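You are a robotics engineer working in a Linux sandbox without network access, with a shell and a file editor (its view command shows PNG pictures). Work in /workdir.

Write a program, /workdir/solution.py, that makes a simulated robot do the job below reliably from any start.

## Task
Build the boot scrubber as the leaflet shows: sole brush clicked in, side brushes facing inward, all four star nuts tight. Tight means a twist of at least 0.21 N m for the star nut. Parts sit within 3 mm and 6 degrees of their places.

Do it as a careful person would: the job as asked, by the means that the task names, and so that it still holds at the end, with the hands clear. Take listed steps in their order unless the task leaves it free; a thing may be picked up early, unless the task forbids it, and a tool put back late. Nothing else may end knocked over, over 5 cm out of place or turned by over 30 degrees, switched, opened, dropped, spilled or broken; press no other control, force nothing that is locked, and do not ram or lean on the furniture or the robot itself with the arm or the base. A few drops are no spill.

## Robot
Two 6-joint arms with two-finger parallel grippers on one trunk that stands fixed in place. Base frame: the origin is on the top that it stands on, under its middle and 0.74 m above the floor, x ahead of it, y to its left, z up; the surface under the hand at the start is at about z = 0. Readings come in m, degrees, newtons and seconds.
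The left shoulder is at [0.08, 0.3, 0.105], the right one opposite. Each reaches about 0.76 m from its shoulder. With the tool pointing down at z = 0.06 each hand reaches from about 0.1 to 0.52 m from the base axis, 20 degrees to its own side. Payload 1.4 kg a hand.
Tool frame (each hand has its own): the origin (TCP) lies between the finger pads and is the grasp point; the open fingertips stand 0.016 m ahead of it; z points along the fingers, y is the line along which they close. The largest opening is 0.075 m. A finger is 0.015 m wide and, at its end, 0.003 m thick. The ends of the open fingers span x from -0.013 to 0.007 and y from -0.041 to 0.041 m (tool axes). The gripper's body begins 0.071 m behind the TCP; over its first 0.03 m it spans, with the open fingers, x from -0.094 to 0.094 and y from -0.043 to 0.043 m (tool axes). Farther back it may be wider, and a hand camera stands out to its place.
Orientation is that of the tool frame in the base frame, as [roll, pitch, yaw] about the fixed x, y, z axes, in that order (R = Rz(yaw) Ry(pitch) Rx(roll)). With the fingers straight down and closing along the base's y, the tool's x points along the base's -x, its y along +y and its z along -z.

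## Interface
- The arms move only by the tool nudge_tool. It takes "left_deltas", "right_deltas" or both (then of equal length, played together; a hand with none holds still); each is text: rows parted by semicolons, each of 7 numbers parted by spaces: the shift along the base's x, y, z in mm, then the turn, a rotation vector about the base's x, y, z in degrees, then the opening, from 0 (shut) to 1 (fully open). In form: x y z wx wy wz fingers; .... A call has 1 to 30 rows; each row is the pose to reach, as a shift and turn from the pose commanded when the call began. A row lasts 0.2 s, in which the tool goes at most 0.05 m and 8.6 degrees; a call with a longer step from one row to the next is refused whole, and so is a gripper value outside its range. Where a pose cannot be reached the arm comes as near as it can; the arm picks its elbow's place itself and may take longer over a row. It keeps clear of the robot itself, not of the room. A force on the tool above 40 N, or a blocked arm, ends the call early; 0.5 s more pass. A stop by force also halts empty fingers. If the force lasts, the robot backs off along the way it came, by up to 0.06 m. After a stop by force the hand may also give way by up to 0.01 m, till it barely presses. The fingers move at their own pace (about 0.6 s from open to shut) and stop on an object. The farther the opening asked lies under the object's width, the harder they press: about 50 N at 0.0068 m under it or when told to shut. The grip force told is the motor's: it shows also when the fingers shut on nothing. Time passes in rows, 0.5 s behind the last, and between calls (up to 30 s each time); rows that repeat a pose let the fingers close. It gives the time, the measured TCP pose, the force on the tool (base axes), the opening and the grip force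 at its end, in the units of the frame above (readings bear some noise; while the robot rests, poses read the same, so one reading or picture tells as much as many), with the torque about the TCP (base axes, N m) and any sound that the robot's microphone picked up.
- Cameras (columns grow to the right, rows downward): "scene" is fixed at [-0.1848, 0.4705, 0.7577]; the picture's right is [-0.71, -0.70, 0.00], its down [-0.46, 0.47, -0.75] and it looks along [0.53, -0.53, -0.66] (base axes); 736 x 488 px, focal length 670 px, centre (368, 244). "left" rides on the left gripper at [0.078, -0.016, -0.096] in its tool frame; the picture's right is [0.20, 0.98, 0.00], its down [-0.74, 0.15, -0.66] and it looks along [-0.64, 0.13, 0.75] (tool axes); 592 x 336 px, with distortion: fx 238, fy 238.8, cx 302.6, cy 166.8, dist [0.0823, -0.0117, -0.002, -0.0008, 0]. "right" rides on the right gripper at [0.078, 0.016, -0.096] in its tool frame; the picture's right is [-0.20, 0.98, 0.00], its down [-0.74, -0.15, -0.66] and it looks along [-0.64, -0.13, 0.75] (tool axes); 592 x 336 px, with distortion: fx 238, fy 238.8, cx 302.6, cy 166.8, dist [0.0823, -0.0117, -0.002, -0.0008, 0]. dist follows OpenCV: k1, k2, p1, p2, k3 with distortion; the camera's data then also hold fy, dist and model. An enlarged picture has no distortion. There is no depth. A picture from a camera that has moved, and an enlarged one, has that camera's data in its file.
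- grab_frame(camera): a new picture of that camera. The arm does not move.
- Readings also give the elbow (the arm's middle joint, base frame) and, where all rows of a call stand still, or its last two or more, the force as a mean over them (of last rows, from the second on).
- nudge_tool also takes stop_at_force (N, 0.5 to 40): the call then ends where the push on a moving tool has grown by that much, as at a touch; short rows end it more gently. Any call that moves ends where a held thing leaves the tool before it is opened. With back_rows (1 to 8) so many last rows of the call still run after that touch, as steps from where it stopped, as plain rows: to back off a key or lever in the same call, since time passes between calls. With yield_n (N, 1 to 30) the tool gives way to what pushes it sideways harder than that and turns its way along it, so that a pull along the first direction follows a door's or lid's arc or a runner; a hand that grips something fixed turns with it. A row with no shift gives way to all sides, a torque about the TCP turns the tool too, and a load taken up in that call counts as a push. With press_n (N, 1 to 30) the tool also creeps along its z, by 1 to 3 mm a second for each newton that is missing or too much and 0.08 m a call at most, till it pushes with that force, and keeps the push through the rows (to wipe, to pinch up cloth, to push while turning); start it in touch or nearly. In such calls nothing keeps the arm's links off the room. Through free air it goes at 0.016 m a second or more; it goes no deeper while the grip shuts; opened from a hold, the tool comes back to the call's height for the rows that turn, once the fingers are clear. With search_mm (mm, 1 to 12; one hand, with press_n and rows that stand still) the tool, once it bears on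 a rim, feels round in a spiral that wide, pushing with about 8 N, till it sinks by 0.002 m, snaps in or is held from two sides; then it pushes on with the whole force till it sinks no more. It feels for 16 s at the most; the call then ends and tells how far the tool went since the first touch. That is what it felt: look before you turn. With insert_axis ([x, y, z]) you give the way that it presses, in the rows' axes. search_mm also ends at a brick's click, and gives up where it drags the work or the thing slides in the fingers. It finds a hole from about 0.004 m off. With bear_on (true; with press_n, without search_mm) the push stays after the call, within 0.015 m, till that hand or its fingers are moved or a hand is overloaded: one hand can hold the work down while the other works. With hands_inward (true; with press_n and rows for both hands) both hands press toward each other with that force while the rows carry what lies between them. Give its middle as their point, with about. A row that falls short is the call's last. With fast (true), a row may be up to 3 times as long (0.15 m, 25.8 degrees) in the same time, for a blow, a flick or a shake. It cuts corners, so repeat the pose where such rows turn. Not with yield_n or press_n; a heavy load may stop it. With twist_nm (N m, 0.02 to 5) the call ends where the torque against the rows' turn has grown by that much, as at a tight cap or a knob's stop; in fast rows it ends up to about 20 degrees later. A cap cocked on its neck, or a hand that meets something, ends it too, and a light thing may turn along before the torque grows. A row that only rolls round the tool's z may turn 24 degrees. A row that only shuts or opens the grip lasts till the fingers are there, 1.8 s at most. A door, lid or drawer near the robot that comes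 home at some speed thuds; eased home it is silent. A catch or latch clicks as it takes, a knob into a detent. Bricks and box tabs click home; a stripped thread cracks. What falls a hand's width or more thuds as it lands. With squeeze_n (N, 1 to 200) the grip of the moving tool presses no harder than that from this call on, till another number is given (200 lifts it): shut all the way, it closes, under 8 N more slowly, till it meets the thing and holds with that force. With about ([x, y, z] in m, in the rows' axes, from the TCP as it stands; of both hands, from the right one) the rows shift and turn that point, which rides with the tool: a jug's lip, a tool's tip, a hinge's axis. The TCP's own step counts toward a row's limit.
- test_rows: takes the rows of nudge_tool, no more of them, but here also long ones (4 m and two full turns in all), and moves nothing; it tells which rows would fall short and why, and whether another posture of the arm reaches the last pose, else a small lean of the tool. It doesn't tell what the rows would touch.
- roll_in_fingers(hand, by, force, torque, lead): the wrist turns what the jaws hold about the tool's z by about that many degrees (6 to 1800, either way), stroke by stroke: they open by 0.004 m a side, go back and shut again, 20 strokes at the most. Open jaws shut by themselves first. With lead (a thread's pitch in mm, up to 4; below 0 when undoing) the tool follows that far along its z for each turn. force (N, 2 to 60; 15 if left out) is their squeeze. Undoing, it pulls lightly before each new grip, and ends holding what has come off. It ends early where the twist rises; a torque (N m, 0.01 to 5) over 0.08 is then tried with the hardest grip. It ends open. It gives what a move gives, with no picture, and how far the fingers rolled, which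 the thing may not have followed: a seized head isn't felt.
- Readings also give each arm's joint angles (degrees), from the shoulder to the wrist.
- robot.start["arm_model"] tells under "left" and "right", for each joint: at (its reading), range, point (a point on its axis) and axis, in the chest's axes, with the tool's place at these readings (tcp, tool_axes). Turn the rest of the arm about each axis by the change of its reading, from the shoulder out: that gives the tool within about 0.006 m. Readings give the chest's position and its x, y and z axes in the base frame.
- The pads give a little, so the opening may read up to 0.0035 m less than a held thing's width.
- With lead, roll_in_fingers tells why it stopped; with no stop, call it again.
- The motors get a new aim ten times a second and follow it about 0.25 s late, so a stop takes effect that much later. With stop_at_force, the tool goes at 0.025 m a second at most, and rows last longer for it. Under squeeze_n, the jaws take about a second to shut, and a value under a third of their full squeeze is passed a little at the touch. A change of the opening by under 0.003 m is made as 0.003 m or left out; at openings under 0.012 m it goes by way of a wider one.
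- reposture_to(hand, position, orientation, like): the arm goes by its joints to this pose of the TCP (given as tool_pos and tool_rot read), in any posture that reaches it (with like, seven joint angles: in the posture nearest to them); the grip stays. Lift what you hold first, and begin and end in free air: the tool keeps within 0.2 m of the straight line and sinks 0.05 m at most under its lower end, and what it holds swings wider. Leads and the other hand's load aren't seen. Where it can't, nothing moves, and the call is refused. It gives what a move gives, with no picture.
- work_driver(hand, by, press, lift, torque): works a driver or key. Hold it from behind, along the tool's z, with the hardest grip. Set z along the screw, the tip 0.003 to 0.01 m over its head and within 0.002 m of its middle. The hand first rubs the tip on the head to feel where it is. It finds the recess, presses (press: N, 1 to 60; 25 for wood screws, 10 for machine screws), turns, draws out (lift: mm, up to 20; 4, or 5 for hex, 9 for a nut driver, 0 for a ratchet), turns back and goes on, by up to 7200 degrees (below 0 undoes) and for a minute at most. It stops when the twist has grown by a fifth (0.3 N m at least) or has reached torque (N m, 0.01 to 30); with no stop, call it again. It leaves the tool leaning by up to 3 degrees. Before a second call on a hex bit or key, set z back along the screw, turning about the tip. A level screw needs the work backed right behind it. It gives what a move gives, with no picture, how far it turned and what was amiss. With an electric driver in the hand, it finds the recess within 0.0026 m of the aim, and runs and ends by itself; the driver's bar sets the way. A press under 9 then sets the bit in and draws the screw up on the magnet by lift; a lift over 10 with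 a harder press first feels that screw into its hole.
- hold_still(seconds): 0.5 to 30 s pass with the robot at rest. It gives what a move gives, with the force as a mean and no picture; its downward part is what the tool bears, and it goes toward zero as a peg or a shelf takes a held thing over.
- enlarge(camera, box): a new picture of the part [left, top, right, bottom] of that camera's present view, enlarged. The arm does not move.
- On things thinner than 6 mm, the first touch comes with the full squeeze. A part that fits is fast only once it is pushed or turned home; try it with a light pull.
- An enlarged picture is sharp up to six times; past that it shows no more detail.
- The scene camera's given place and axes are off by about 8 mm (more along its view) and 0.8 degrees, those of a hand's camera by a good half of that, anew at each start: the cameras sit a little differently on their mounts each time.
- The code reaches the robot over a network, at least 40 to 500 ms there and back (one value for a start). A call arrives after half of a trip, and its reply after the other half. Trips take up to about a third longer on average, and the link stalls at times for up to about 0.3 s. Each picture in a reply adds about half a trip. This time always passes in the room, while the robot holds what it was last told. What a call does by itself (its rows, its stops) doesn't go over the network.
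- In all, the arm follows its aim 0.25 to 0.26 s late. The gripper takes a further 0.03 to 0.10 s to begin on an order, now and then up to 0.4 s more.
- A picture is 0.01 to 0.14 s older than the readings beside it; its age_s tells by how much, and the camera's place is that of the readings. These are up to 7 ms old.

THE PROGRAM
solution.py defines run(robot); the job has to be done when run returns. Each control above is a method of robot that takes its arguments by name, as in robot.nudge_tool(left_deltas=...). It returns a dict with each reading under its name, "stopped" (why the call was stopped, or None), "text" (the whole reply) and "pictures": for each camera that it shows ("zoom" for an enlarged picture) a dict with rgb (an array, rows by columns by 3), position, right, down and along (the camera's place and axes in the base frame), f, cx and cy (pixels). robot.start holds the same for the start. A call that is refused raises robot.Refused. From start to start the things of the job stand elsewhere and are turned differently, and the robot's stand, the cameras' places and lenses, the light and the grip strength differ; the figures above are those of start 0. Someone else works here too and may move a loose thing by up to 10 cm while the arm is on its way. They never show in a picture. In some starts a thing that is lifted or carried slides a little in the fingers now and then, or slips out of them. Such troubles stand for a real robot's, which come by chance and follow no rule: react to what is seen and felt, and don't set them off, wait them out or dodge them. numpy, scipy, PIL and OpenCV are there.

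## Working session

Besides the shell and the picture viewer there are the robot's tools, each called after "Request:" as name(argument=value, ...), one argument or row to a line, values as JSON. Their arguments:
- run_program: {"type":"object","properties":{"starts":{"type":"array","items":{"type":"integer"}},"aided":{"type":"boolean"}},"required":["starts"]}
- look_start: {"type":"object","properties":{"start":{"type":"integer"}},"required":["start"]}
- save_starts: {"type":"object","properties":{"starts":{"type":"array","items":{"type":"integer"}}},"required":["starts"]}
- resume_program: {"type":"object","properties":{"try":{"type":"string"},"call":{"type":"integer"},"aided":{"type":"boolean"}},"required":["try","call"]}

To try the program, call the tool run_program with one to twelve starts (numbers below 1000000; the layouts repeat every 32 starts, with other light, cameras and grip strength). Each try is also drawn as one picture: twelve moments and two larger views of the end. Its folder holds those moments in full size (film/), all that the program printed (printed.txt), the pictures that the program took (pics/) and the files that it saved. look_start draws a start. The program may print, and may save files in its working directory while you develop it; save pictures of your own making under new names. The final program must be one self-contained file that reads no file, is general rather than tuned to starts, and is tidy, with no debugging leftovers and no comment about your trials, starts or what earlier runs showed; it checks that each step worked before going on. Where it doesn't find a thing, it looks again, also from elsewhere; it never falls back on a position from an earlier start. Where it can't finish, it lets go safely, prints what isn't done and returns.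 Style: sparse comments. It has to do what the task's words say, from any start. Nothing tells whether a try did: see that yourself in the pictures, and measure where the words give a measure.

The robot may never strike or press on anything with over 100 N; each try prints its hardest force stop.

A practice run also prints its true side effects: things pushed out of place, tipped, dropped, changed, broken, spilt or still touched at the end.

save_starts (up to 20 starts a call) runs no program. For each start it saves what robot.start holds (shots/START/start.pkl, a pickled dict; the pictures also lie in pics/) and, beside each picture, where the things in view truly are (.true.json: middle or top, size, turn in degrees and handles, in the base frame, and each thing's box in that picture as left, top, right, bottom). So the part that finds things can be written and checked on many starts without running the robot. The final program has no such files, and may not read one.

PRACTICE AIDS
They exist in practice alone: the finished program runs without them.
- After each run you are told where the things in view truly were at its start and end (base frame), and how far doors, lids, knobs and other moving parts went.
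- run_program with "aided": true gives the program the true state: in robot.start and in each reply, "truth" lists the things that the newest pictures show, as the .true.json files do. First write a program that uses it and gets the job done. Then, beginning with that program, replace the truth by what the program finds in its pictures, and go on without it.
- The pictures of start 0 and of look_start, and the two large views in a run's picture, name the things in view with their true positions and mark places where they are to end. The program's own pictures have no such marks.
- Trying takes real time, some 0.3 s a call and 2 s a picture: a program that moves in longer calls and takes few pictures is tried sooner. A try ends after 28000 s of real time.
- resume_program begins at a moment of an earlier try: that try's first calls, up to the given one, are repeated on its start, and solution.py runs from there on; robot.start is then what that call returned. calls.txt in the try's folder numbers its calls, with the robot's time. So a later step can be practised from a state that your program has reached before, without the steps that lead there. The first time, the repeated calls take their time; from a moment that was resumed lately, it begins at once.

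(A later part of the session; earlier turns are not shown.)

```bash
cd /workdir && cat src/i_job.py && cat dev/hooks.py
```

```text
# ---------------------------------------------------------------- the job

ORDER = ("sole brush", "scraper bar", "sleeve", "side brush", "nut")
PITCH = 0.00125
TORQUE = 0.3


class Gone(Failed):
    """A thing isn't where it was thought to be."""

    def __init__(self, thing):
        super().__init__("the %s isn't where it was" % thing.kind)
        self.thing = thing


def spin_of(T):
    """How far a pose is turned about its z."""
    return pose(rz(yaw_of(T)))


def spins(kind):
    """Starting turns for fitting a part."""
    return np.outer((0, 0.3, -0.3) if kind == "nut" else (0,), np.eye(6)[5])


class Job(Planner):
    def sight_thing(self, view, thing, sizes):
        """Fits a part in a view, near the pose that it is thought to have."""
        args = [view], thing.shape, thing.T, spread_about(thing.T, thing.shape.middle, sizes)
        return max((best_fit(spins(thing.kind), *args, NARROWING[k:], self.in_the_way([thing])) for k in (1, 3)), key=lambda fit: fit.support)

    def sight_loose(self, view, thing, spread):
        """Corrects a loose part's pose from a view."""
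        tilt = 0.005 if thing.kind not in ROUND else 0.04 if abs(thing.T[2, 2]) > 0.999 else 0.08
        fit = self.sight_thing(view, thing, [spread, spread, 0.0015, tilt, tilt, 0.3 if thing.kind == "nut" else 0.05])
        if fit.support < 0.4:
            raise Gone(thing)
        thing.T = levelled(fit.T, thing.shape.middle)

    def sight_held(self, arm):
        """Finds how the part sits in the fingers. Earlier pictures count too, unless it has slid between the pads."""
        thing, A = arm.held, adjoint(inv(arm.grasped))
        small = thing.kind in ROUND
        view = self.look(arm.hand, around(apply(arm.tool() @ arm.in_hand, thing.shape.middle), 0.035) if small else None)
        view.T, view.hides = inv(view.tool) @ view.T, [(shape, inv(view.tool) @ T) for shape, T in view.hides]
        spread = A @ np.diag([0.005, 0.0005, 0.006, 0.005, 0.08 if small else 0.04, 0.005]) ** 2 @ A.T
        spread += np.diag([0.0006, 0.0006, 0, 0, 0, 0.4]) ** 2 * (thing.kind == "nut")
        args = thing.shape, arm.grasped, spread, [0.003, 0.002, 0.001, 0.001]
        best = best_fit(spins(thing.kind) + untwist(inv(arm.grasped) @ arm.in_hand), [view], *args)
        slides = [A @ [x, 0, z, 0, turn, 0] for x in (-0.005, 0, 0.005) for z in (-0.005, 0, 0.005, 0.01, 0.015) for turn in (-0.08, 0, 0.08)]
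        slid = best_fit(np.array(slides) + best.x * np.eye(6)[5] * small, [view], *args)
        best = slid if slid.support > best.support + 0.03 else best
        arm.shots = [v for v in arm.shots if apart(v.tool, view.tool)[0] > 0.02][-2:] + [view]
        fit = best_fit([untwist(inv(arm.grasped) @ arm.in_hand), best.x], arm.shots, *args)
        if Fit([view], thing.shape, fit.T, [1e-5] * 6, [0.001]).support < best.support - 0.07:
            fit, arm.shots = best, [view]
        arm.in_hand = fit.T
        return fit

    def pick(self, thing, way):
        """Takes a part up; gives False if it lies so differently that the way has to be planned again."""
        arm, grip, was = way.arm, way.turn @ way.grip, thing.T
        self.park(self.other(arm))
        self.acting = arm, thing.T @ grip @ way.skew
        self.travel(arm, hover(thing.kind, self.acting[1]))
        arm.grip(way.opening)
        view = self.look(arm.hand)
        for near in self.standing([thing]):
            if near.kind in COUNT and near.seat is None and near.shape.gap(apply(inv(near.T), thing.middle()[None]), np.zeros(1), 0.1) < 0.09:
                fit = self.sight_thing(view, near, [0.004, 0.004, 0.001, 0.005, 0.005, 0.02])
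                near.T = fit.T if fit.support > 0.5 and near.kind != "board" else near.T
        for rough in (0.008, 0.003):
            if thing.kind in ROUND or rough < 0.008:
                view = self.look(arm.hand, around(thing.middle(), 0.04) if thing.kind in ROUND else None)
            self.sight_loose(view, thing, rough)
            grip = inv(spin_of(inv(was) @ thing.T)) @ way.turn @ way.grip if thing.kind in ROUND else grip
            cost, opening = self.rate_pick(arm, thing, grip, way.skew)
            G = thing.T @ grip @ way.skew
            if cost == np.inf or apart(G, self.acting[1])[0] > 0.012:
                return False
            if rough == 0.008 or apart(backed(G, 0.045), arm.aimed())[0] > 0.0025:
                if opening != arm.opening:
                    arm.grip(opening)
                arm.settle(backed(G, 0.045))
        arm.glide(G)
        if apart(arm.tool(), G)[0] > 0.01:
            raise Gone(thing)
        arm.grip(0)
        if not max(width_in(thing.kind, grip) - 0.006, 0.001) < arm.width < width_in(thing.kind, grip) + 0.005:
            raise Gone(thing)
        arm.held, arm.in_hand = thing, inv(arm.tool()) @ G @ inv(grip)
        arm.in_hand[1, 3] = inv(grip)[1, 3]
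        arm.grasped, arm.shots, arm.span = arm.in_hand.copy(), [], arm.width
        arm.glide(lifted(arm.aimed(), way.skew))
        self.sight_held(arm)
        return True

    def fetch(self, kind):
        if not self.loose(kind):
            self.survey_again()
            raise Failed("no %s was to be found" % kind)
        thing, seat, way = self.next_move(kind)
        if way is None:
            way = self.plan_detour(thing, seat, self.ways_to_pick(thing))[0]
        if way is None:
            raise Gone(thing)
        thing.goal = seat
        if not self.pick(thing, way):
            raise Failed("the %s lies otherwise than it seemed" % kind)

    def let_go(self, arm, T):
        thing = arm.held
        arm.grip(arm.span + 0.014)
        thing.T, arm.held = T, None
        arm.glide(backed(arm.aimed(), 0.035), 0.008)

    def put_down(self, arm, T):
        self.travel(arm, shifted(T, UP * 0.028) @ inv(arm.in_hand))
        self.sight_held(arm)
        arm.settle(shifted(T, UP * 0.02) @ inv(arm.in_hand), 0.003)
        arm.glide(shifted(T, -UP * 0.002) @ inv(arm.in_hand), 0.003)
        self.let_go(arm, T)

    def set_aside(self, arm, seat=None):
        """Puts the held part on the table; with a seat, so that it can be brought there afterwards."""
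        station = self.plan_detour(arm.held, seat, [Way(0, arm, np.eye(4), inv(arm.in_hand))])[1]
        if station is not None:
            self.put_down(arm, station)
        return station is not None

    def frame_seen(self, arm, doubt=False):
        """The frame's pose as a hand's camera has it now; where that shows too little, as it was known."""
        seen = self.sight_frame(self.look(arm.hand), 0.42)
        if seen is None and doubt and not self.frame_stays():
            raise Gone(self.frame)
        return self.frame.T if seen is None else seen

    def preview(self, arm, G):
        """Looks at the frame from near the tool pose G, where the held part hides least of it."""
        lens, shape, options = self.lens[arm.hand], self.outline(self.frame)[0], []
        points = apply(self.frame.T, shape.P[::7])
        for x, y in scatter(0.075, 0.025):
            q = self.cal.joints(arm.hand, shifted(G, [x, y, 0]))
            q = self.raised(arm, q, max(0.2 - G[2, 3], 0.02)) if q is not None else q
            if margin(q) > 1 and self.clearance(arm, q) > 0.012:
                T = self.cal.tool(arm.hand, q)
                lens.T, lens.hides = T @ self.cal.eye(arm.hand), arm.shapes(q, arm.width)[:3] + [(arm.held.shape, T @ arm.in_hand)]
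                options.append((sightliness(lens, points, [(shape, self.frame.T)]).mean() / (0.1 + np.hypot(x, y)), q))
        if options:
            self.travel(arm, max(options, key=lambda o: o[0])[1])
            self.sight_held(arm)
            self.frame_seen(arm, doubt=True)

    def line_up(self, arm, place):
        """Brings the held part to rest just above its way in; gives the tool's pose with the part in its seat."""
        thing, F = arm.held, self.frame.T
        rise = UP * (ENTRY[thing.kind] + ABOVE)
        for _ in range(4):
            arm.settle(shifted(F @ place, rise) @ inv(arm.in_hand))
            F = self.frame_seen(arm)
            self.sight_held(arm)
            held = self.cal.tool(arm.hand, arm.sighted()) @ arm.in_hand
            if thing.kind in ROUND:
                place = place @ spin_of(inv(F @ place) @ held)
            d, a = apart(shifted(F @ place, rise), held)
            if d < 0.0012 and a < (1.5 if thing.kind in ROUND else 0.5) * DEG:
                break
        return F @ place @ inv(arm.in_hand), place

    def short_of(self, arm, G):
        return arm.tool()[2, 3] - G[2, 3]

    def thread(self, arm, G, entry, lift):
        """Lowers the held part into its seat, feeling round where it catches."""
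        for height in (entry - 0.01, (entry - 0.01 + lift) / 2, lift):
            low = shifted(G, UP * height)
            arm.glide(low, 0.002 if height == entry - 0.01 else 0.004)
            for size in (0.001, 0.004), (0.004, 0.008):
                if self.short_of(arm, low) > 0.0045:
                    arm.wiggle(low, *size)
            if self.short_of(arm, G) < entry - 0.02 and arm.held.kind == "sleeve" and self.short_of(arm, low) > 0.0045:
                return arm.resync()
            if self.short_of(arm, low) > 0.0045:
                raise Failed("the %s doesn't go in" % arm.held.kind)
            if height <= lift:
                return
        arm.push(low, 5)
        arm.push(low, 0)

    def snapped(self):
        sounds = " ".join(self.heard)
        return sounds.rfind("snap") > sounds.rfind("pop")

    def press(self, arm, G, forces):
        for force in forces:
            if not self.snapped():
                arm.push(G, force)
        arm.push(G, 0)

    def click_in(self, arm, G):
        arm.glide(shifted(G, -UP * 0.004), 0.002)
        if self.short_of(arm, G) > 0.002:
            arm.wiggle(shifted(G, -UP * 0.006), 0.001, 0.004)
        self.press(arm, G, (10, 14, 18, 21))

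    def press_home(self, thing):
        """Presses on the sole brush with shut fingers; if it doesn't click, it counts as loose again."""
        top = thing.T @ mm(0, 0, 46)
        options = [(self.rate(arm, [G, shifted(G, UP * 0.025)], 0, [thing]) + cost, arm, G) for arm in self.arms.values()
                   for grip, cost in grips(0, range(0, 41, 10), 0, 0, pad=14.5) for G in (top @ S @ grip for S in turns(12))]
        cost, arm, G = min(options, key=lambda o: o[0])
        if cost == np.inf:
            raise Failed("the sole brush can't be pressed home")
        self.park(self.other(arm))
        self.travel(arm, shifted(G, UP * 0.025))
        arm.grip(0)
        arm.settle(shifted(G, UP * 0.02), 0.003)
        arm.glide(G)
        self.press(arm, G, (8, 14, 19, 24, 28, 32))
        arm.glide(shifted(G, UP * 0.025))
        arm.grip(OPEN)
        if not self.snapped():
            thing.seat = None
            raise Failed("the sole brush doesn't click in")
        thing.checked = True

    def misfit(self, view, thing, F):
        """How far a part is seen to be from its place on the frame at F."""
        thing.T = F @ thing.place
        fit = self.sight_thing(view, thing, [0.002, 0.002, 0.006, 0.02, 0.02, 0.3 if thing.kind == "nut" else 0.02])
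        return np.linalg.norm(apply(fit.T, thing.shape.middle) - thing.middle()) if fit.support > 0.35 else np.inf

    def check_seated(self, arm, thing, within):
        view = self.look(arm.hand)
        F = self.sight_frame(view, 0.42)
        if self.misfit(view, thing, self.frame.T if F is None else F) > within:
            self.recheck(thing)

    def recheck(self, thing):
        views = self.close_looks(thing.middle(), 0.04 if thing.kind in ROUND else 0.11, [thing])
        if not np.median([self.misfit(view, thing, self.frame.T) for view in views]) < 0.005:
            raise Gone(thing)
        thing.checked = thing.kind not in ("nut", "sole brush")

    def deliver(self, arm):
        """Brings the held part to its seat, or else to the table for a better grip."""
        thing, grip = arm.held, inv(arm.in_hand)
        cost, place, lift = self.best_place(arm, thing, grip, thing.goal)
        if cost > 12 and self.set_aside(arm, thing.goal) or cost == np.inf and self.set_aside(arm):
            return
        if cost == np.inf:
            raise Failed("the %s can't be brought to its place" % thing.kind)
        entry, G = ENTRY[thing.kind], self.frame.T @ place @ grip
        self.acting = arm, G
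        self.preview(arm, shifted(G, UP * (entry + ABOVE)))
        self.travel(arm, shifted(self.frame.T @ place @ inv(arm.in_hand), UP * (entry + ABOVE)))
        G, place = self.line_up(arm, place)
        if self.rate_seat(arm, thing, inv(arm.in_hand), place, lift) == np.inf and cost < np.inf and apart(grip, inv(arm.in_hand))[0] > 0.003:
            raise Failed("the %s has slid in the fingers" % thing.kind)
        if thing.kind == "sole brush":
            self.click_in(arm, G)
        else:
            self.thread(arm, G, entry, lift)
        thing.seat, thing.place = thing.goal, shifted(place, UP * lift * (thing.kind == "nut"))
        self.let_go(arm, self.frame.T @ thing.place)
        self.cal.loosen(0.0005)
        self.check_seated(arm, thing, 0.003)
        thing.checked = thing.kind != "nut" and (thing.kind != "sole brush" or self.snapped())

    def tighten(self, nut):
        """Screws a nut down stroke by stroke, till it resists at the height of its seat."""
        arm, run = self.plan_strokes(nut.seat)
        if arm is None:
            raise Failed("no hand can turn the nut")
        self.park(self.other(arm))
        self.acting = arm, self.frame.T @ run[0]

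        def poses(F):
            return [shifted(F @ G, UP * (nut.place[2, 3] - SEATS["nut"][0][2, 3])) for G in run]

        self.travel(arm, backed(poses(self.frame.T)[0], 0.045))
        arm.grip(0.046)
        F = self.frame_seen(arm, doubt=True)
        arm.settle(backed(poses(F)[0], 0.03))
        arm.glide(poses(F)[0])
        stalls = 0
        while nut.turned < 12 and stalls < 2:
            arm.grip(0)
            if not 0.024 < arm.width < 0.034:
                raise Gone(nut)
            turned, stalled = arm.screw(poses(F), TORQUE)
            stalls = stalls + 1 if stalled and (not stalls or turned < 30 * DEG) else int(stalled)
            nut.turned += turned / (2 * np.pi)
            nut.place[2, 3] = max(nut.place[2, 3] - PITCH * turned / (2 * np.pi), SEATS["nut"][0][2, 3] + 0.0005)
            arm.grip(0.046)
            arm.resync() if stalled else None
            arm.unwind(poses(F))
        arm.glide(backed(arm.aimed(), 0.035), 0.008)
        if stalls < 2:
            raise Gone(nut)
        nut.place[2, 3] = SEATS["nut"][0][2, 3]
        self.check_seated(arm, nut, 0.003)
        nut.checked = True

    def pending(self):
        """The next step in the leaflet's order, as (what isn't done, how to do it)."""
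        for arm in self.arms.values():
            if arm.held:
                return lambda: self.deliver(arm)
        for kind in ORDER:
            for thing in self.all_of(kind):
                if thing.seat is not None and not thing.checked:
                    return lambda: self.tighten(thing) if kind == "nut" else self.press_home(thing) if kind == "sole brush" else self.recheck(thing)
            if self.free_seats(kind):
                return lambda: self.fetch(kind)

    def back_off(self, arm):
        """Gets a hand clear of whatever it touches; notes a part that has left it."""
        arm.grip(arm.opening)
        lost = arm.held if arm.held and arm.width < max(arm.span - 0.005, 0.001) else None
        if lost:
            lost.T, arm.held = arm.tool() @ arm.in_hand, None
        if arm.held:
            over = footprint(self.frame, arm.tool()[:3, 3], 0.02)
            top = (PLATE / 1000 + ENTRY[arm.held.kind] + ABOVE) if over else 0
            rise = max(SEATS[arm.held.kind][0][2, 3] - PLATE / 1000 + top - (arm.tool() @ arm.in_hand)[2, 3], 0.01)
            moves = [shifted(arm.aimed(), UP * rise)]
        else:
            arm.grip(max(arm.opening, arm.width + 0.014))
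            moves = [backed(arm.aimed(), 0.04), shifted(arm.aimed(), UP * 0.03)] if self.clearance(arm, arm.q) < 0.015 else []
        if moves:
            self.get_clear(arm, moves)
        return lost

    def recover(self, why):
        """Takes stock after a step that went wrong."""
        gone = {getattr(why, "thing", None)}
        if self.acting:
            (arm, G), self.acting = self.acting, None
            self.mishaps.append((arm.hand, G))
            gone.add(self.back_off(arm))
        if self.frame in gone or not self.frame_stays():
            for arm in self.arms.values():
                self.park(arm)
            self.follow_frame()
        for thing in gone - {None, self.frame}:
            self.things.remove(thing)
            self.survey_again(thing.middle())

    def build(self):
        self.survey()
        trouble, troubles = None, 0
        while trouble or self.pending():
            try:
                self.recover(trouble) if trouble else self.pending()()
                trouble = None
            except Failed as why:
                trouble, troubles = why, troubles + 1
                if troubles > 24:
                    raise

    def leave(self):
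        """Puts down whatever is held and draws the hands back."""
        for arm in self.arms.values():
            with suppress(Failed):
                self.back_off(arm)
                if arm.held:
                    self.set_aside(arm)
            self.park(arm)

    def undone(self):
        out = ["%d %s not in place" % (len(self.free_seats(kind)), kind) for kind in ORDER if self.free_seats(kind)]
        out += [] if self.snapped() else ["the sole brush isn't clicked in"]
        loose = 4 - sum(nut.checked for nut in self.all_of("nut"))
        return out + ["%d nut not tight" % loose] * bool(loose)


def run(robot):
    job = Job(robot)
    try:
        job.build()
    except Failed as why:
        print("Stopped:", why)
    job.leave()
    print("Not done: " + "; ".join(job.undone()) if job.undone() else "The boot scrubber is built.")


# ======== dev only
import pickle, time, os, builtins
np.set_printoptions(precision=2,suppress=True,linewidth=200)
_out=open('out.txt','w');_t=[0];_c=[0];_k=[0];os.makedirs('o',exist_ok=True)
def print(*a,**k): builtins.print('%d|%d'%(_c[0],_t[0]),*a,file=_out,flush=True)
class Logged:
    def __init__(s,r): s.r=r;s.start=r.start;s.Refused=r.Refused;s.truth=r.start.get('truth');s.last=r.start
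    def __getattr__(s,name):
        def f(**k):
            r=getattr(s.r,name)(**k);_c[0]+=1;_t[0]=r.get('time_s',_t[0]);s.last=r
            if 'truth' in r: s.truth=r['truth']
            for a in r:
                if 'reach' in a or 'sound' in a or 'hear' in a or 'twist' in a: print('   !',a,r[a])
            if r.get('stopped'): print('   ! stopped',r['stopped'])
            return r
        return f
def v6(T): x=untwist(T);return np.r_[x[:3]*1000,x[3:]/DEG]
def overlay(view,items,tag):
    sc=1.5;im=cv2.resize(view.rgb[:,:,::-1],None,fx=sc,fy=sc,interpolation=cv2.INTER_CUBIC)
    for shape,T,hides in items:
        e=edge_profiles(view,shape,T,3,hides)
        for u in ([] if e is None else e['uv']):
            u=np.round((u+.5)*sc-.5).astype(int);im[u[1],u[0]]=(0,0,255);im[u[1],u[0]+1]=(0,255,255)
    _k[0]+=1;name='o/%03d_%s.jpg'%(_c[0],tag.replace(' ',''));cv2.imwrite(name,im,[1,88])
def wrapm(cls,name,after):
    f=getattr(cls,name)
    def g(s,*a,**k):
        t=time.process_time();r=f(s,*a,**k);after(s,r,time.process_time()-t,*a,**k);return r
    setattr(cls,name,g)
_fits=[]
wrapm(Fit,'__init__',lambda s,r,dt,*a,**k:_fits.append(s) or (len(_fits)>50 and _fits.pop(0)))
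def _sf(s,r,dt,view,*a,**k):
    f=_fits[-1];print(' frame',view.name,'sup %.2f'%f.support,f.count,'x',np.r_[f.x[:3]*1000,f.x[3:]/DEG],'sd',np.sqrt(np.diag(f.cov))[:3]*1000,'' if r is not None else 'REJECTED')
    sh,hi=s.outline(s.frame);overlay(view,[(sh,r if r is not None else f.T,hi)],'frame')
wrapm(Cell,'sight_frame',_sf)
_views=[]
wrapm(Cell,'look',lambda s,r,dt,*a,**k:setattr(r,'call',_c[0]) or _views.append(r) or (len(_views)>5 and _views.pop(0)))
def _st(s,f,dt,view,thing,*a,**k):
    print(' thing',thing.kind,'sup %.2f'%f.support,f.count,'x',np.r_[f.x[:3]*1000,f.x[3:]/DEG]);overlay(view,[(thing.shape,f.T,s.in_the_way([thing]))],thing.kind)
    if thing.seat is not None: print('   seat',thing.seat,'off',(apply(f.T,thing.shape.middle)-thing.middle())@s.frame.T[:3,:3]*1000)
wrapm(Job,'sight_thing',_st)
def _sh(s,f,dt,arm):
    print(' held sup %.2f'%f.support,f.count,'views',len(arm.shots),'x',np.r_[f.x[:3]*1000,f.x[3:]/DEG],'cpu %.1f'%dt);overlay(_views[-1],[(arm.held.shape,f.T,())],'held')
wrapm(Job,'sight_held',_sh)
def show(arm,tag=''):
    print(' ',tag,arm.hand,'at',arm.tool()[:3,3]*1000,'err',(arm.tool()[:3,3]-arm.aimed()[:3,3])*1000,'dq',(arm.q-arm.aim)/DEG,'F',arm.force,'M',arm.reply[arm.hand+'_ft_torque'],'w %.1f'%(arm.width*1000))
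wrapm(Survey,'find_frame',lambda s,r,dt,v:print('find_frame',v.name,r,[round(f.support,2) for f in _fits[-4:]]))
wrapm(Survey,'cover',lambda s,r,dt,*a:print('cover cpu %.1f'%dt))
for _n in('settle','glide','grip','push','wiggle'): wrapm(Arm,_n,lambda s,r,dt,*a,_n=_n,**k:show(s,_n+(' %g'%a[1] if _n=='push' else '')))
def _lean(G): return np.arccos(-G[2,2].clip(-1,1))/DEG*(1 if G[2,0]<0 else -1)
def _way(t,w): return w and '%s cost %.1f lean %.0f skew %.0f open %.0f'%(w.arm.hand,w.cost,_lean(t.T@w.turn@w.grip),np.linalg.norm(rotvec(w.skew[:3,:3]))/DEG,w.opening*1000)
wrapm(Job,'next_move',lambda s,r,dt,k:print('PLAN',k,r[0].middle()*1000,'tilt %.0f'%(np.arccos(r[0].T[2,2].clip(-1,1))/DEG),'seat',r[1],_way(r[0],r[2]),'cpu %.1f'%dt))
wrapm(Job,'plan_detour',lambda s,r,dt,t,*a:print('DETOUR',t.kind,_way(t,r[0]),r[1] is not None and r[1][:3,3]*1000,'cpu %.1f'%dt))
wrapm(Job,'plan_strokes',lambda s,r,dt,k:print('STROKES',k,r[0] and (r[0].hand,len(r[1]),round(_lean(r[1][0]))),'cpu %.1f'%dt))
wrapm(Job,'misfit',lambda s,r,dt,v,t,F:print('MISFIT',t.kind,'%.1f'%(r*1000)))
wrapm(Arm,'screw',lambda s,r,dt,*a:show(s,'SCREW %.0f %s lag %.1f'%(r[0]/DEG,r[1],yaw_of(s.tool()@inv(s.aimed()))/DEG)))
def before(cls,name,fn):
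    f=getattr(cls,name)
    def g(s,*a,**k): fn(s,*a,**k);return f(s,*a,**k)
    setattr(cls,name,g)
before(Job,'adopt',lambda s,kind,found,need:print('ADOPT',kind,need,' '.join('%.2f(%.0f,%.0f,@%.0f)'%(v,*apply(T,SHAPES[kind].middle)[:2]*1000,np.arccos(T[2,2].clip(-1,1))/DEG) for v,T in sorted(found,key=lambda f:-f[0])[:COUNT[kind]+2])))
_why=[]
class Enough(Exception): pass
def _tr(s,why):
    print('TROUBLE',why);_why.append(str(why))
    if _why.count(str(why))>4 or len(_why)>12: dump(s);raise Enough
before(Job,'recover',_tr)
before(Job,'get_clear',lambda s,arm,*a:print('  get_clear',arm.hand,len(a)))
wrapm(Job,'examine',lambda s,r,dt,k,T:print('EXAMINE',k,'%.2f'%r[0],apply(r[1],SHAPES[k].middle)*1000,'tilt %.0f'%(np.arccos(r[1][2,2].clip(-1,1))/DEG),'cpu %.1f'%dt))
for _n in('fetch','deliver','tighten','press_home'): before(Job,_n,lambda s,*a,_n=_n:(print('STEP',_n,'cpu %.0f'%time.process_time()),dump(s)))
before(Job,'survey_again',lambda s,*a:(print('STEP survey_again',a),dump(s)))
wrapm(Job,'survey_again',lambda s,r,dt,*a:dump(s))
wrapm(Cell,'route',lambda s,r,dt,*a:(r is None or dt>1) and print('  route',r and len(r),'cpu %.1f'%dt))
wrapm(Cell,'calibrate',lambda s,r,dt,arm,*a:print('cal',arm.hand,s.cal.errors(arm.hand)*np.r_[[57.3]*6,[1000]*6,[57.3]*7],'frame',s.cal.x[:3]*[1000,1000,57.3],'cpu %.1f'%dt))
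NAMES={'scrubber frame':'frame','spacer sleeve':'sleeve','star nut':'nut','slotted stand':'stand','long peg board':'board'}
def from_truth(job):
    job.robot.grab_frame(camera='scene');job.things=[]
    for t in job.robot.truth:
        kind=NAMES.get(t['name'],t['name']);T=pose(rz(t['yaw']*DEG),[*t['centre'][:2],t['foot_top_z'][0]])
        if kind=='frame': job.frame.T=T;job.cal.loosen(0,T)
        elif kind=='leaflet': job.things+=[Thing(kind,T@mm(0,-96.5,0)),Thing('wall',T@mm(0,100,0))]
        elif kind in SHAPES: job.things.append(Thing(kind,T))
def tell(job,name):
    job.robot.grab_frame(camera='scene');tr=job.robot.truth
    f=[t for t in tr if t['name']=='scrubber frame'][0];F=pose(rz(job.cal.x[2]),[*f['centre'][:2],0])
    print('TRUTH frame',f['centre'],f['yaw'],[(apply(inv(F),t['centre'])*1000,t['yaw']-f['yaw'],t['tilt'],t['foot_top_z']) for t in tr if NAMES.get(t['name'],t['name'])==name and np.linalg.norm(apply(inv(F),t['centre'])[:2])<.16])
wrapm(Cell,'sight_fingers',lambda s,f,dt,arm:print('fingers',arm.hand,'sup %.2f'%f.support,v6(f.T)))
ARMKEYS='aim sent opening in_hand grasped span'.split()
def dump(job):
    d=dict(cal=job.cal.__dict__,frame=job.frame.T,things=[{k:v for k,v in t.__dict__.items() if k!='shape'} for t in job.things],gains=job.gains,views=[dict(call=v.call,name=v.name,q=v.q,arms=v.arms) for v in job.views],leash=job.leash,snap=job.snapped(),mishaps=job.mishaps,
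      arms={h:dict({k:getattr(a,k,None) for k in ARMKEYS},held=a.held and job.things.index(a.held)) for h,a in job.arms.items()})
    pickle.dump(d,open('state_%d.pkl'%_c[0],'wb'))
def restore(robot,blob):
    import base64,zlib
    d=pickle.loads(zlib.decompress(base64.b64decode(blob)))
    start=dict(robot.hold_still(seconds=.5));start['pictures']={c:robot.grab_frame(camera=c)['pictures'][c] for c in('scene','left','right')}
    robot.start=start;job=Job(robot);job.cal.__dict__.update(d['cal']);job.frame.T=d['frame'];job.gains=d['gains'];job.leash=d.get('leash',9);job.heard.append('snap'*d['snap']);job.mishaps=d['mishaps']
    for t in d['things']: job.things.append(Thing(t['kind'],t['T']));job.things[-1].__dict__.update(t);job.things[-1].checked=t.get('checked',t['seat'] is not None and (t['kind']!='nut' or t.get('tight')))
    for h,a in job.arms.items(): a.__dict__.update(d['arms'][h]);a.held=None if a.held is None else job.things[a.held];a.shots=[]
    return job
_run=run
def run(robot):
    import traceback
    robot=Logged(robot)
    try:
        if 'BLOB' in globals():
            job=restore(robot,BLOB)
            if 'resumed' in globals(): resumed(job)
            else: job.survey=lambda:None;job.build();job.leave();print('END',job.undone())
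        elif 'work' in globals(): work(Job(robot))
        else: _run(robot)
    except Exception: print('CRASH',traceback.format_exc())
    import resource;print('CPU %.0f s, %.0f MB'%(time.process_time(),resource.getrusage(resource.RUSAGE_SELF).ru_maxrss/1024))
```

```bash
cd /workdir && cat dev/ed.py dev/sum.sh dev/state.sh build.sh && cat dev/lib.py && cat dev/offline.py && grep -n "DETOUR" runs/025*/out.txt | head; grep -h "grip .* w 0\.\| w 1\.\| w 2\.\| w 3\.\| w 4\.[0-9]$" runs/025*/out.txt | awk '{print $NF}' | sort | uniq -c | sort -k2 -n | head -50 | tr '\n' ';'
```

```text
def sub(f,a,b,n=1):
    s=open(f).read();assert s.count(a)>=1,(f,a);open(f,'w').write(s.replace(a,b) if n==0 else s.replace(a,b,n))
def cut(f,a,b,new):
    s=open(f).read();i=s.index(a);j=s.index(b,i+1) if b else len(s);open(f,'w').write(s[:i]+new+s[j:])
K,V,P,C,A,CELL,S,H,J=['/workdir/src/'+n+'.py' for n in 'a_kin b_vis c_parts d_cal e_arm f_cell g_survey h_plan i_job'.split()]
HOOKS='/workdir/dev/hooks.py'
Z='/workdir/src/fz_tumbled.py'
#!/bin/bash
# dev/sum.sh NNN [pattern]
for r in /workdir/runs/$1_*; do echo "== $(basename $r)"; grep -E "${2:-TROUBLE|DETOUR|REJECTED|CRASH|Stopped|Not done|built|END|CPU|heard (thud|pop)|left the tool|Error}" $r/out.txt | cut -c1-${3:-150}; done
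#!/bin/bash
# dev/state.sh run call -> dev/blob.py
python3 -c "import zlib,base64;print('BLOB=%r'%base64.b64encode(zlib.compress(open('/workdir/runs/$1/state_$2.pkl','rb').read())))" > /workdir/dev/blob.py
#!/bin/bash
# ./build.sh [dev files...]  -> solution.py
cd /workdir; cat src/*.py "$@" > solution.py; python3 -m py_compile solution.py && wc -l solution.py
import json,glob,pickle,os,sys,time
for _f in sorted(glob.glob('/workdir/src/*.py')): exec(compile(open(_f).read(),_f,'exec'))
np.set_printoptions(precision=2,suppress=True,linewidth=200)
def v6(T): x=untwist(T);return np.r_[x[:3]*1000,x[3:]/DEG]
def loadpic(f):
    p=json.load(open(f[:-4]+'.json'));p['rgb']=cv2.imread(f)[:,:,::-1].copy();return p
def start_of(n): return pickle.load(open(f'/workdir/shots/{n}/start.pkl','rb'))
def truth_of(n): return json.load(open(f'/workdir/shots/{n%32}/pics/000_scene.true.json'))['things']
def draw(view,items,scale=1.5,im=None,colour=(0,0,255)):
    if im is None: im=cv2.resize(view.rgb[:,:,::-1],None,fx=scale,fy=scale,interpolation=cv2.INTER_CUBIC)
    for shape,T,*h in items:
        e=edge_profiles(view,shape,T,3,h[0] if h else ())
        for u in ([] if e is None else e['uv']):
            u=np.round((u+.5)*scale-.5).astype(int);im[u[1]:u[1]+2,u[0]:u[0]+2]=colour
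    return im
def save(name,ims,cols):
    ims=list(ims);h=max(x.shape[0] for x in ims);w=max(x.shape[1] for x in ims)
    ims=[np.pad(x,((0,h-x.shape[0]),(0,w-x.shape[1]),(0,0))) for x in ims]
    while len(ims)%cols: ims.append(np.zeros_like(ims[0]))
    cv2.imwrite(f'/workdir/dev/v/{name}.png',np.vstack([np.hstack(ims[i:i+cols]) for i in range(0,len(ims),cols)]))
def pics_by_call(run):
    calls=[l.split() for l in open(f'/workdir/runs/{run}/calls.txt')]
    calls=[int(c[0]) for c in calls if len(c)>3 and c[3] in('grab_frame','enlarge')]
    files=[f for f in sorted(glob.glob(f'/workdir/runs/{run}/pics/*.png'),key=lambda f:int(os.path.basename(f).split('_')[0])) if not os.path.basename(f).startswith('000')]
    assert len(calls)==len(files),(len(calls),len(files));return dict(zip(calls,files))
def gains_of(run): return {h:grey_balance(loadpic(f'/workdir/runs/{run}/pics/000_{h}.png')['rgb']) for h in('left','right','scene')}
def label(im,t): cv2.putText(im,t,(4,16),0,.55,(0,0,0),3);cv2.putText(im,t,(4,16),0,.55,(0,255,255),1);return im
NAMES={'scrubber frame':'frame','spacer sleeve':'sleeve','star nut':'nut','slotted stand':'stand','long peg board':'board'}
def upgrade(c):
    if len(c['x'])==43:
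        c=dict(c);keep=np.r_[0:26,28:45];x=np.zeros(47);x[keep]=c['x'];cov=np.eye(47)*1e-6;cov[np.ix_(keep,keep)]=c['cov'];c.update(x=x,mean=x.copy(),cov=cov,prior=np.linalg.inv(cov),sightings=[])
    return c
def load_job(run,which=-1):
    f=sorted(glob.glob(f'/workdir/runs/{run}/state_*.pkl'),key=lambda f:int(f.split('_')[-1][:-4]))[which] if which<1 else f'/workdir/runs/{run}/state_{which}.pkl'
    d=pickle.load(open(f,'rb'));n=int(run.split('start')[1])
    class R:
        start=start_of(n%32);Refused=KeyError
    R.start['pictures']={h:loadpic(f'/workdir/runs/{run}/pics/000_{h}.png') for h in('left','right','scene')}
    job=Job(R);job.cal.__dict__.update(upgrade(d['cal']));job.frame.T=d['frame'];job.n=n;job.leash=d['leash'];job.pics=pics_by_call(run)
    for t in d['things']: job.things.append(Thing(t['kind'],t['T']));job.things[-1].__dict__.update(t);job.things[-1].checked=t.get('checked',t['seat'] is not None and (t['kind']!='nut' or t.get('tight')))
    for h,a in job.arms.items(): a.__dict__.update(d['arms'][h]);a.held=None if a.held is None else job.things[a.held];a.q=a.aim
    for v in d['views']:
        view=View(loadpic(job.pics[v['call']]),job.gains[v['name']]);view.__dict__.update(v);job.place_view(view);job.expose(view);job.views.append(view)
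    return job
def true_things(job):
    tr=truth_of(job.n);f=[t for t in tr if t['name']=='scrubber frame'][0];d=job.frame.T[:2,3]-f['centre'][:2];out=[]
    for t in tr:
        k=NAMES.get(t['name'],t['name']);T=pose(rz(t['yaw']*DEG),[*(t['centre'][:2]+d),t['foot_top_z'][0]])
        out.append(Thing(k,T@mm(0,-96.5,0) if k=='leaflet' else T));out[-1].tilt=t['tilt'];out[-1].centre=np.r_[t['centre'][:2]+d,t['centre'][2]]
    return out
RUNS21=[os.path.basename(r) for r in sorted(glob.glob('/workdir/runs/021_*'))]
def recal(job,verbose=False):
    fresh=Calibration(job.robot.start);fresh.mount=job.cal.mount;fresh.x[:3]=job.cal.x[:3]
    for k in(18,37): fresh.cov[k:k+6,k:k+6]=np.diag(np.r_[0.0002, 0.0002, 0.0006, [0.08 * DEG] * 3] ** 2)
    fresh.settle();job.cal.__dict__.update(fresh.__dict__);job.frame.T=job.cal.place();res=[]
    for v in sorted(job.views,key=lambda v:v.name!='scene'):
        job.place_view(v)
        if sightliness(v,apply(job.frame.T,[[x,y,.016] for x in(-.1,0,.1) for y in(-.1,0,.1)])).astype(bool).sum()>5: res.append(v.name[0]+'-+'[job.sight_frame(v) is not None])
    for v in job.views: job.place_view(v)
    if verbose: print(' '.join(res))
def cached(run):
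    job=load_job(run);f=f'/tmp/cal_{run}.pkl'
    if not os.path.exists(f): recal(job,True);pickle.dump(job.cal.__dict__,open(f,'wb'))
    job.cal.__dict__.update(pickle.load(open(f,'rb')));job.frame.T=job.cal.place()
    for v in job.views: job.place_view(v)
    return job

def tied(run):
    job=cached(run);job.things=[Thing(*t) for t in pickle.load(open(f'/tmp/big_{run}.pkl','rb'))];f=f'/tmp/tie_{run}.pkl'
    if not os.path.exists(f):
        t=time.time();job.tie_views();print('tie %.1fs'%(time.time()-t));pickle.dump((job.cal.__dict__,[t.T for t in job.things]),open(f,'wb'))
    d,Ts=pickle.load(open(f,'rb'));job.cal.__dict__.update(d);job.frame.T=job.cal.place()
    for t,T in zip(job.things,Ts): t.T=T
    for v in job.views: job.place_view(v)
    return job
exec(open('/workdir/dev/lib.py').read())
def true_job(n):
    class R: start=start_of(n);Refused=KeyError
    job=Job(R);job.leash=1;job.n=n
    for t in truth_of(n):
        k=NAMES.get(t['name'],t['name']);T=pose(rz(t['yaw']*DEG),[*t['centre'][:2],t['foot_top_z'][0]])
        if t['tilt']>5: T=resting(k,rz(t['yaw']*DEG)@ry(t['tilt']*DEG),T[:3,3])
        if k=='frame': job.cal.loosen(0,T);job.place_frame()
        elif k=='leaflet': job.things+=[Thing(k,T@mm(0,-96.5,0)),Thing('wall',T@mm(0,100,0))]
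        elif k in SHAPES: job.things.append(Thing(k,T))
    for arm in job.arms.values(): arm.aim=arm.q=job.rest(arm)
    return job
def lean(G): return np.arccos(-G[2,2].clip(-1,1))/DEG*(1 if G[2,0]<0 else -1)
if __name__=='__main__' and sys.argv[0].endswith('offline.py'):
  for n in map(int,sys.argv[1:]):
    job=true_job(n);s='';t0=time.process_time()
    for kind in ORDER:
        s+=' |'+kind[:2]
        while job.loose(kind):
            thing,seat,way=job.next_move(kind);odd='~'*int(thing.T[2,2]<.95)
            if way is None:
                ways=job.ways_to_pick(thing);t=time.process_time();way,st=job.plan_detour(thing,seat,ways)
                if way is None: s+=' %sNONE(%d ways,%.2f,%.2f)'%(odd,len(ways),*thing.middle()[:2]);thing.seat=seat;thing.place=SEATS[kind][seat];job.place_frame();continue
                s+=' %sDET%s%.0fs>'%(odd,way.arm.hand[0],time.process_time()-t);thing.T=st;c,way=job.direct_ways(thing,[seat],{})[seat]
                if way is None: s+='LOST';thing.seat=seat;thing.place=SEATS[kind][seat];job.place_frame();continue
            c,place,lift=job.best_place(way.arm,thing,way.grip,seat)
            s+=' %s%s%.0f'%(odd,way.arm.hand[0],c+way.cost)+('(sk%.0f)'%(np.linalg.norm(rotvec(way.skew[:3,:3]))/DEG))*(not np.allclose(way.skew,np.eye(4)));thing.seat=seat;thing.place=place;job.place_frame()
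    s+=' | '+' '.join('%s%d'%(a.hand[0],len(r)*7.5) if a else 'NONE' for a,r in (job.plan_strokes(k) for k in range(4)))
    print(n,'%.0fs'%(time.process_time()-t0),s,flush=True)
runs/025_start72/out.txt:85:134|280 DETOUR scraper bar left cost 1.3 lean 20 skew 0 open 29 [126. -78.   0.] cpu 0.8
runs/025_start72/out.txt:96:145|308 DETOUR scraper bar left cost 0.0 lean 20 skew 0 open 0 [126.  30.   0.] cpu 0.7
runs/025_start91/out.txt:223:267|622 DETOUR side brush left cost 1.6 lean 0 skew 0 open 75 [342. 138.   0.] cpu 0.8
runs/025_start91/out.txt:233:278|654 DETOUR side brush left cost 0.0 lean -0 skew 0 open 0 [306. 174.   0.] cpu 0.7
runs/025_start91/out.txt:266:308|727 DETOUR side brush right cost 1.7 lean -10 skew 0 open 75 [ 162. -618.    0.] cpu 1.4
runs/025_start91/out.txt:276:319|758 DETOUR side brush right cost 0.0 lean -9 skew 0 open 0 [ 270. -510.    0.] cpu 0.7
runs/025_start93/out.txt:118:207|394 DETOUR sole brush left cost 0.0 lean 28 skew 0 open 0 [126. -42.  -0.] cpu 0.7
runs/025_start93/out.txt:124:211|404 DETOUR sole brush left cost 0.0 lean 28 skew 0 open 0 [162.  -6.  -0.] cpu 0.7
      5 0.0;      8 4.6;     33 4.7;     19 4.8;
```

```bash
cd /workdir && cut -c1-150 runs/025_start80/out.txt | head -70
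```

```text
3|5 fingers left sup 0.93 [-2.35  2.15  5.2  -0.2  -0.06 -0.05]
6|11 fingers right sup 0.95 [-3.    4.96  0.09 -0.01 -0.18 -0.23]
8|11 find_frame scene True [0.72, 0.2, 0.28, 0.18]
10|20  frame left sup 0.65 631 x [-6.05  8.94 -1.7   0.86  1.8  -0.45] sd [0.35 0.5  0.8 ] 
13|24  frame left sup 0.76 821 x [ 3.91  1.51 -1.44  0.17 -0.29  0.28] sd [0.26 0.38 0.28] 
16|27  frame left sup 0.76 823 x [ 3.31 -2.83  2.88 -0.39 -0.3   0.02] sd [0.09 0.25 0.17] 
16|27 cal left [-0.32  0.22 -0.57 -1.31  1.33 -0.47 -5.17 -2.06 -2.14 -0.1   0.04 -0.08  0.03 -0.13 -0.07  0.62  1.24  0.12 -0.56] frame [272.47 -82.9
23|40 cover cpu 0.5
25|45  frame right sup 0.73 373 x [-5.62 -3.51 -1.62 -0.09  1.01  0.55] sd [0.26 0.54 0.69] 
27|48  frame right sup 0.80 704 x [-2.19  3.17 -0.83  0.02  0.75 -0.49] sd [0.2  0.21 0.47] 
30|58  frame right sup 0.72 601 x [ 3.59 -0.3   1.88  0.31 -0.28  0.06] sd [0.23 0.2  0.4 ] 
30|58 cal right [ 0.04  0.5   0.09 -1.74  0.2   0.35 -3.27 -2.35  0.79  0.08  0.06  0.24 -0.03  0.1   0.05  1.1   1.76 -0.35 -1.13] frame [273.38 -82.
37|74 cover cpu 0.6
38|74  frame scene sup 0.69 697 x [-0.04 -0.03  0.07 -0.02 -0.   -0.01] sd [0.29 0.23 0.52] 
46|74 ADOPT board 0.62 0.70(503,-241,@1) 0.38(503,-35,@0) 0.33(503,-345,@0)
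49|91  frame left sup 0.77 853 x [-0.88 -0.09  0.14 -0.02  0.03 -0.08] sd [0.17 0.35 0.29] 
52|95  frame left sup 0.77 785 x [ 0.11 -0.54  0.76 -0.11 -0.   -0.02] sd [0.12 0.2  0.28] 
54|98  frame left sup 0.77 688 x [ 2.53  1.01 -0.24  0.1  -0.16  0.22] sd [0.19 0.29 0.3 ] 
54|98 cal left [-0.23  0.31 -0.65 -1.32  1.31 -0.33 -4.61 -1.07 -2.39 -0.1   0.07  0.06  0.01 -0.13 -0.07  0.69  1.17  0.11 -0.51] frame [273.64 -82.2
61|115 cover cpu 0.7
64|123  frame right sup 0.74 771 x [-0.22 -0.51 -0.45 -0.14  0.14  0.01] sd [0.19 0.34 0.3 ] 
66|125  frame right sup 0.75 642 x [-0.28 -0.15 -0.13 -0.05  0.07  0.01] sd [0.2  0.35 0.3 ] 
68|128  frame right sup 0.72 459 x [ 0.03  0.21  0.06  0.05  0.01 -0.02] sd [0.22 0.23 0.38] 
68|128 cal right [-0.13  0.49  0.11 -1.71  0.28  0.21 -3.3  -1.79  0.12  0.1   0.06  0.16 -0.07  0.09  0.03  1.1   1.78 -0.25 -1.23] frame [273.53 -82
68|128   route None cpu 0.1
68|128   route None cpu 0.1
68|128   route None cpu 0.1
68|128   route None cpu 0.0
68|128   route None cpu 0.1
68|128   route None cpu 0.0
68|128   route None cpu 0.0
68|128   route None cpu 0.0
68|128   get_clear right 0
69|132   glide right at [242.43 -82.75 258.14] err [ 0.15  0.33 -1.06] dq [ 0.02  0.1   0.16 -0.13 -0.05  0.05] F [-0.3 -0.8 -1. ] M [0.02, -0.03, -0.
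71|142 cover cpu 1.2
72|142  frame scene sup 0.69 699 x [-0.02 -0.02  0.05 -0.01  0.    0.  ] sd [0.24 0.19 0.43] 
80|142 ADOPT board 0.62 0.70(503,-241,@1) 0.37(503,-28,@0) 0.33(503,-345,@0)
82|158  frame left sup 0.76 860 x [ 0.63  0.53 -0.34  0.02 -0.09 -0.01] sd [0.23 0.31 0.28] 
85|160  frame left sup 0.76 812 x [ 0.   -0.73  0.82 -0.15 -0.1  -0.1 ] sd [0.13 0.23 0.18] 
87|163  frame left sup 0.77 781 x [-1.08  0.18 -0.5   0.05  0.08 -0.08] sd [0.15 0.3  0.24] 
87|163 cal left [-0.26  0.33 -0.71 -1.25  1.31 -0.49 -4.73 -0.97 -2.41 -0.11  0.08 -0.07  0.02 -0.13 -0.06  0.71  1.12  0.16 -0.54] frame [273.36 -81.
94|178 cover cpu 0.9
96|183  frame right sup 0.77 686 x [-1.08  0.59 -0.1   0.04  0.14  0.07] sd [0.23 0.19 0.32] 
98|188  frame right sup 0.71 716 x [-0.39  0.9  -0.41  0.14  0.08 -0.02] sd [0.29 0.2  0.25] 
100|190  frame right sup 0.71 754 x [ 0.47 -0.04  0.06  0.03  0.   -0.07] sd [0.29 0.21 0.25] 
100|190 cal right [-0.1   0.58  0.04 -1.65  0.28  0.2  -3.3  -1.83 -0.27  0.08  0.07  0.15 -0.08  0.1   0.05  1.07  1.73 -0.22 -1.32] frame [273.35 -8
107|204 cover cpu 0.8
108|204  frame scene sup 0.70 702 x [-0.01 -0.01  0.03 -0.01  0.   -0.  ] sd [0.21 0.17 0.38] 
116|204 ADOPT board 0.62 0.70(503,-241,@1) 0.39(503,-39,@0) 0.33(503,-343,@0)
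118|219  frame left sup 0.75 690 x [ 0.45  0.51 -0.48  0.08 -0.02  0.05] sd [0.25 0.3  0.29] 
120|221  frame left sup 0.69 783 x [-0.25 -0.41  0.26 -0.04  0.01 -0.05] sd [0.25 0.26 0.29] 
123|223  frame left sup 0.73 801 x [-0.52 -0.86  0.59 -0.07 -0.01 -0.09] sd [0.19 0.24 0.27] 
123|223 cal left [-0.27  0.33 -0.78 -1.13  1.3  -0.5  -4.59 -0.97 -3.02 -0.08  0.11 -0.14  0.01 -0.13 -0.07  0.62  1.04  0.15 -0.57] frame [273.32 -81
128|237 cover cpu 0.9
130|244  frame right sup 0.75 717 x [-0.35  0.01 -0.12 -0.02  0.05  0.01] sd [0.18 0.27 0.25] 
132|246  frame right sup 0.70 819 x [ 0.11 -0.71 -0.31 -0.1   0.02 -0.  ] sd [0.18 0.3  0.29] 
134|250  frame right sup 0.68 788 x [ 0.54 -0.88 -0.04 -0.12 -0.06 -0.04] sd [0.19 0.26 0.3 ] 
134|250 cal right [-0.13  0.56  0.05 -1.65  0.31  0.16 -3.38 -1.53 -0.47  0.08  0.1   0.09 -0.11  0.1   0.05  1.03  1.76 -0.19 -1.31] frame [273.29 -8
140|265 cover cpu 0.9
141|265  frame scene sup 0.69 706 x [-0.02 -0.01  0.03 -0.01  0.    0.  ] sd [0.19 0.16 0.34] 
149|265 ADOPT board 0.62 0.71(503,-241,@1) 0.38(504,-28,@0) 0.33(503,-343,@0)
149|265 Stopped: the leaflet and the wall behind it aren't to be seen
150|276   grip left at [ 98.81 568.26 220.24] err [-0.29 -3.66 -0.23] dq [-0.11 -0.39  0.25  0.55  0.12 -0.26] F [-0.5 -1.1 -1.5] M [-0.02, -0.01, 0.0
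151|277   grip left at [ 98.81 568.26 220.24] err [-0.29 -3.66 -0.23] dq [-0.11 -0.39  0.25  0.55  0.12 -0.26] F [0.8 0.  0.5] M [0.03, 0.0, -0.02] w 
151|277   get_clear left 1
152|280   glide left at [ 97.55 554.1  255.33] err [ 1.01 -0.   -0.86] dq [-0.34 -0.28  0.52 -0.46  0.32 -0.48] F [ 0.6 -1.2 -0.3] M [0.0, 0.02, 0.02]
154|282   grip right at [ 103.19 -572.14  217.  ] err [ 1.65  1.87 -0.8 ] dq [ 0.19  0.18 -0.11  0.53  0.29  0.25] F [-0.5 -0.9  0.7] M [0.07, 0.01, 0
155|283   grip right at [ 103.19 -572.14  217.  ] err [ 1.65  1.87 -0.8 ] dq [ 0.19  0.18 -0.11  0.53  0.29  0.25] F [-0.2 -0.5  0. ] M [0.05, -0.03, 
155|283   get_clear right 1
156|285   glide right at [ 100.06 -558.41  252.05] err [ 2.46 -1.59 -1.71] dq [ 0.34  0.18  0.32 -0.53  0.08  0.47] F [ 1.  0. -1.] M [-0.01, -0.02, -
```

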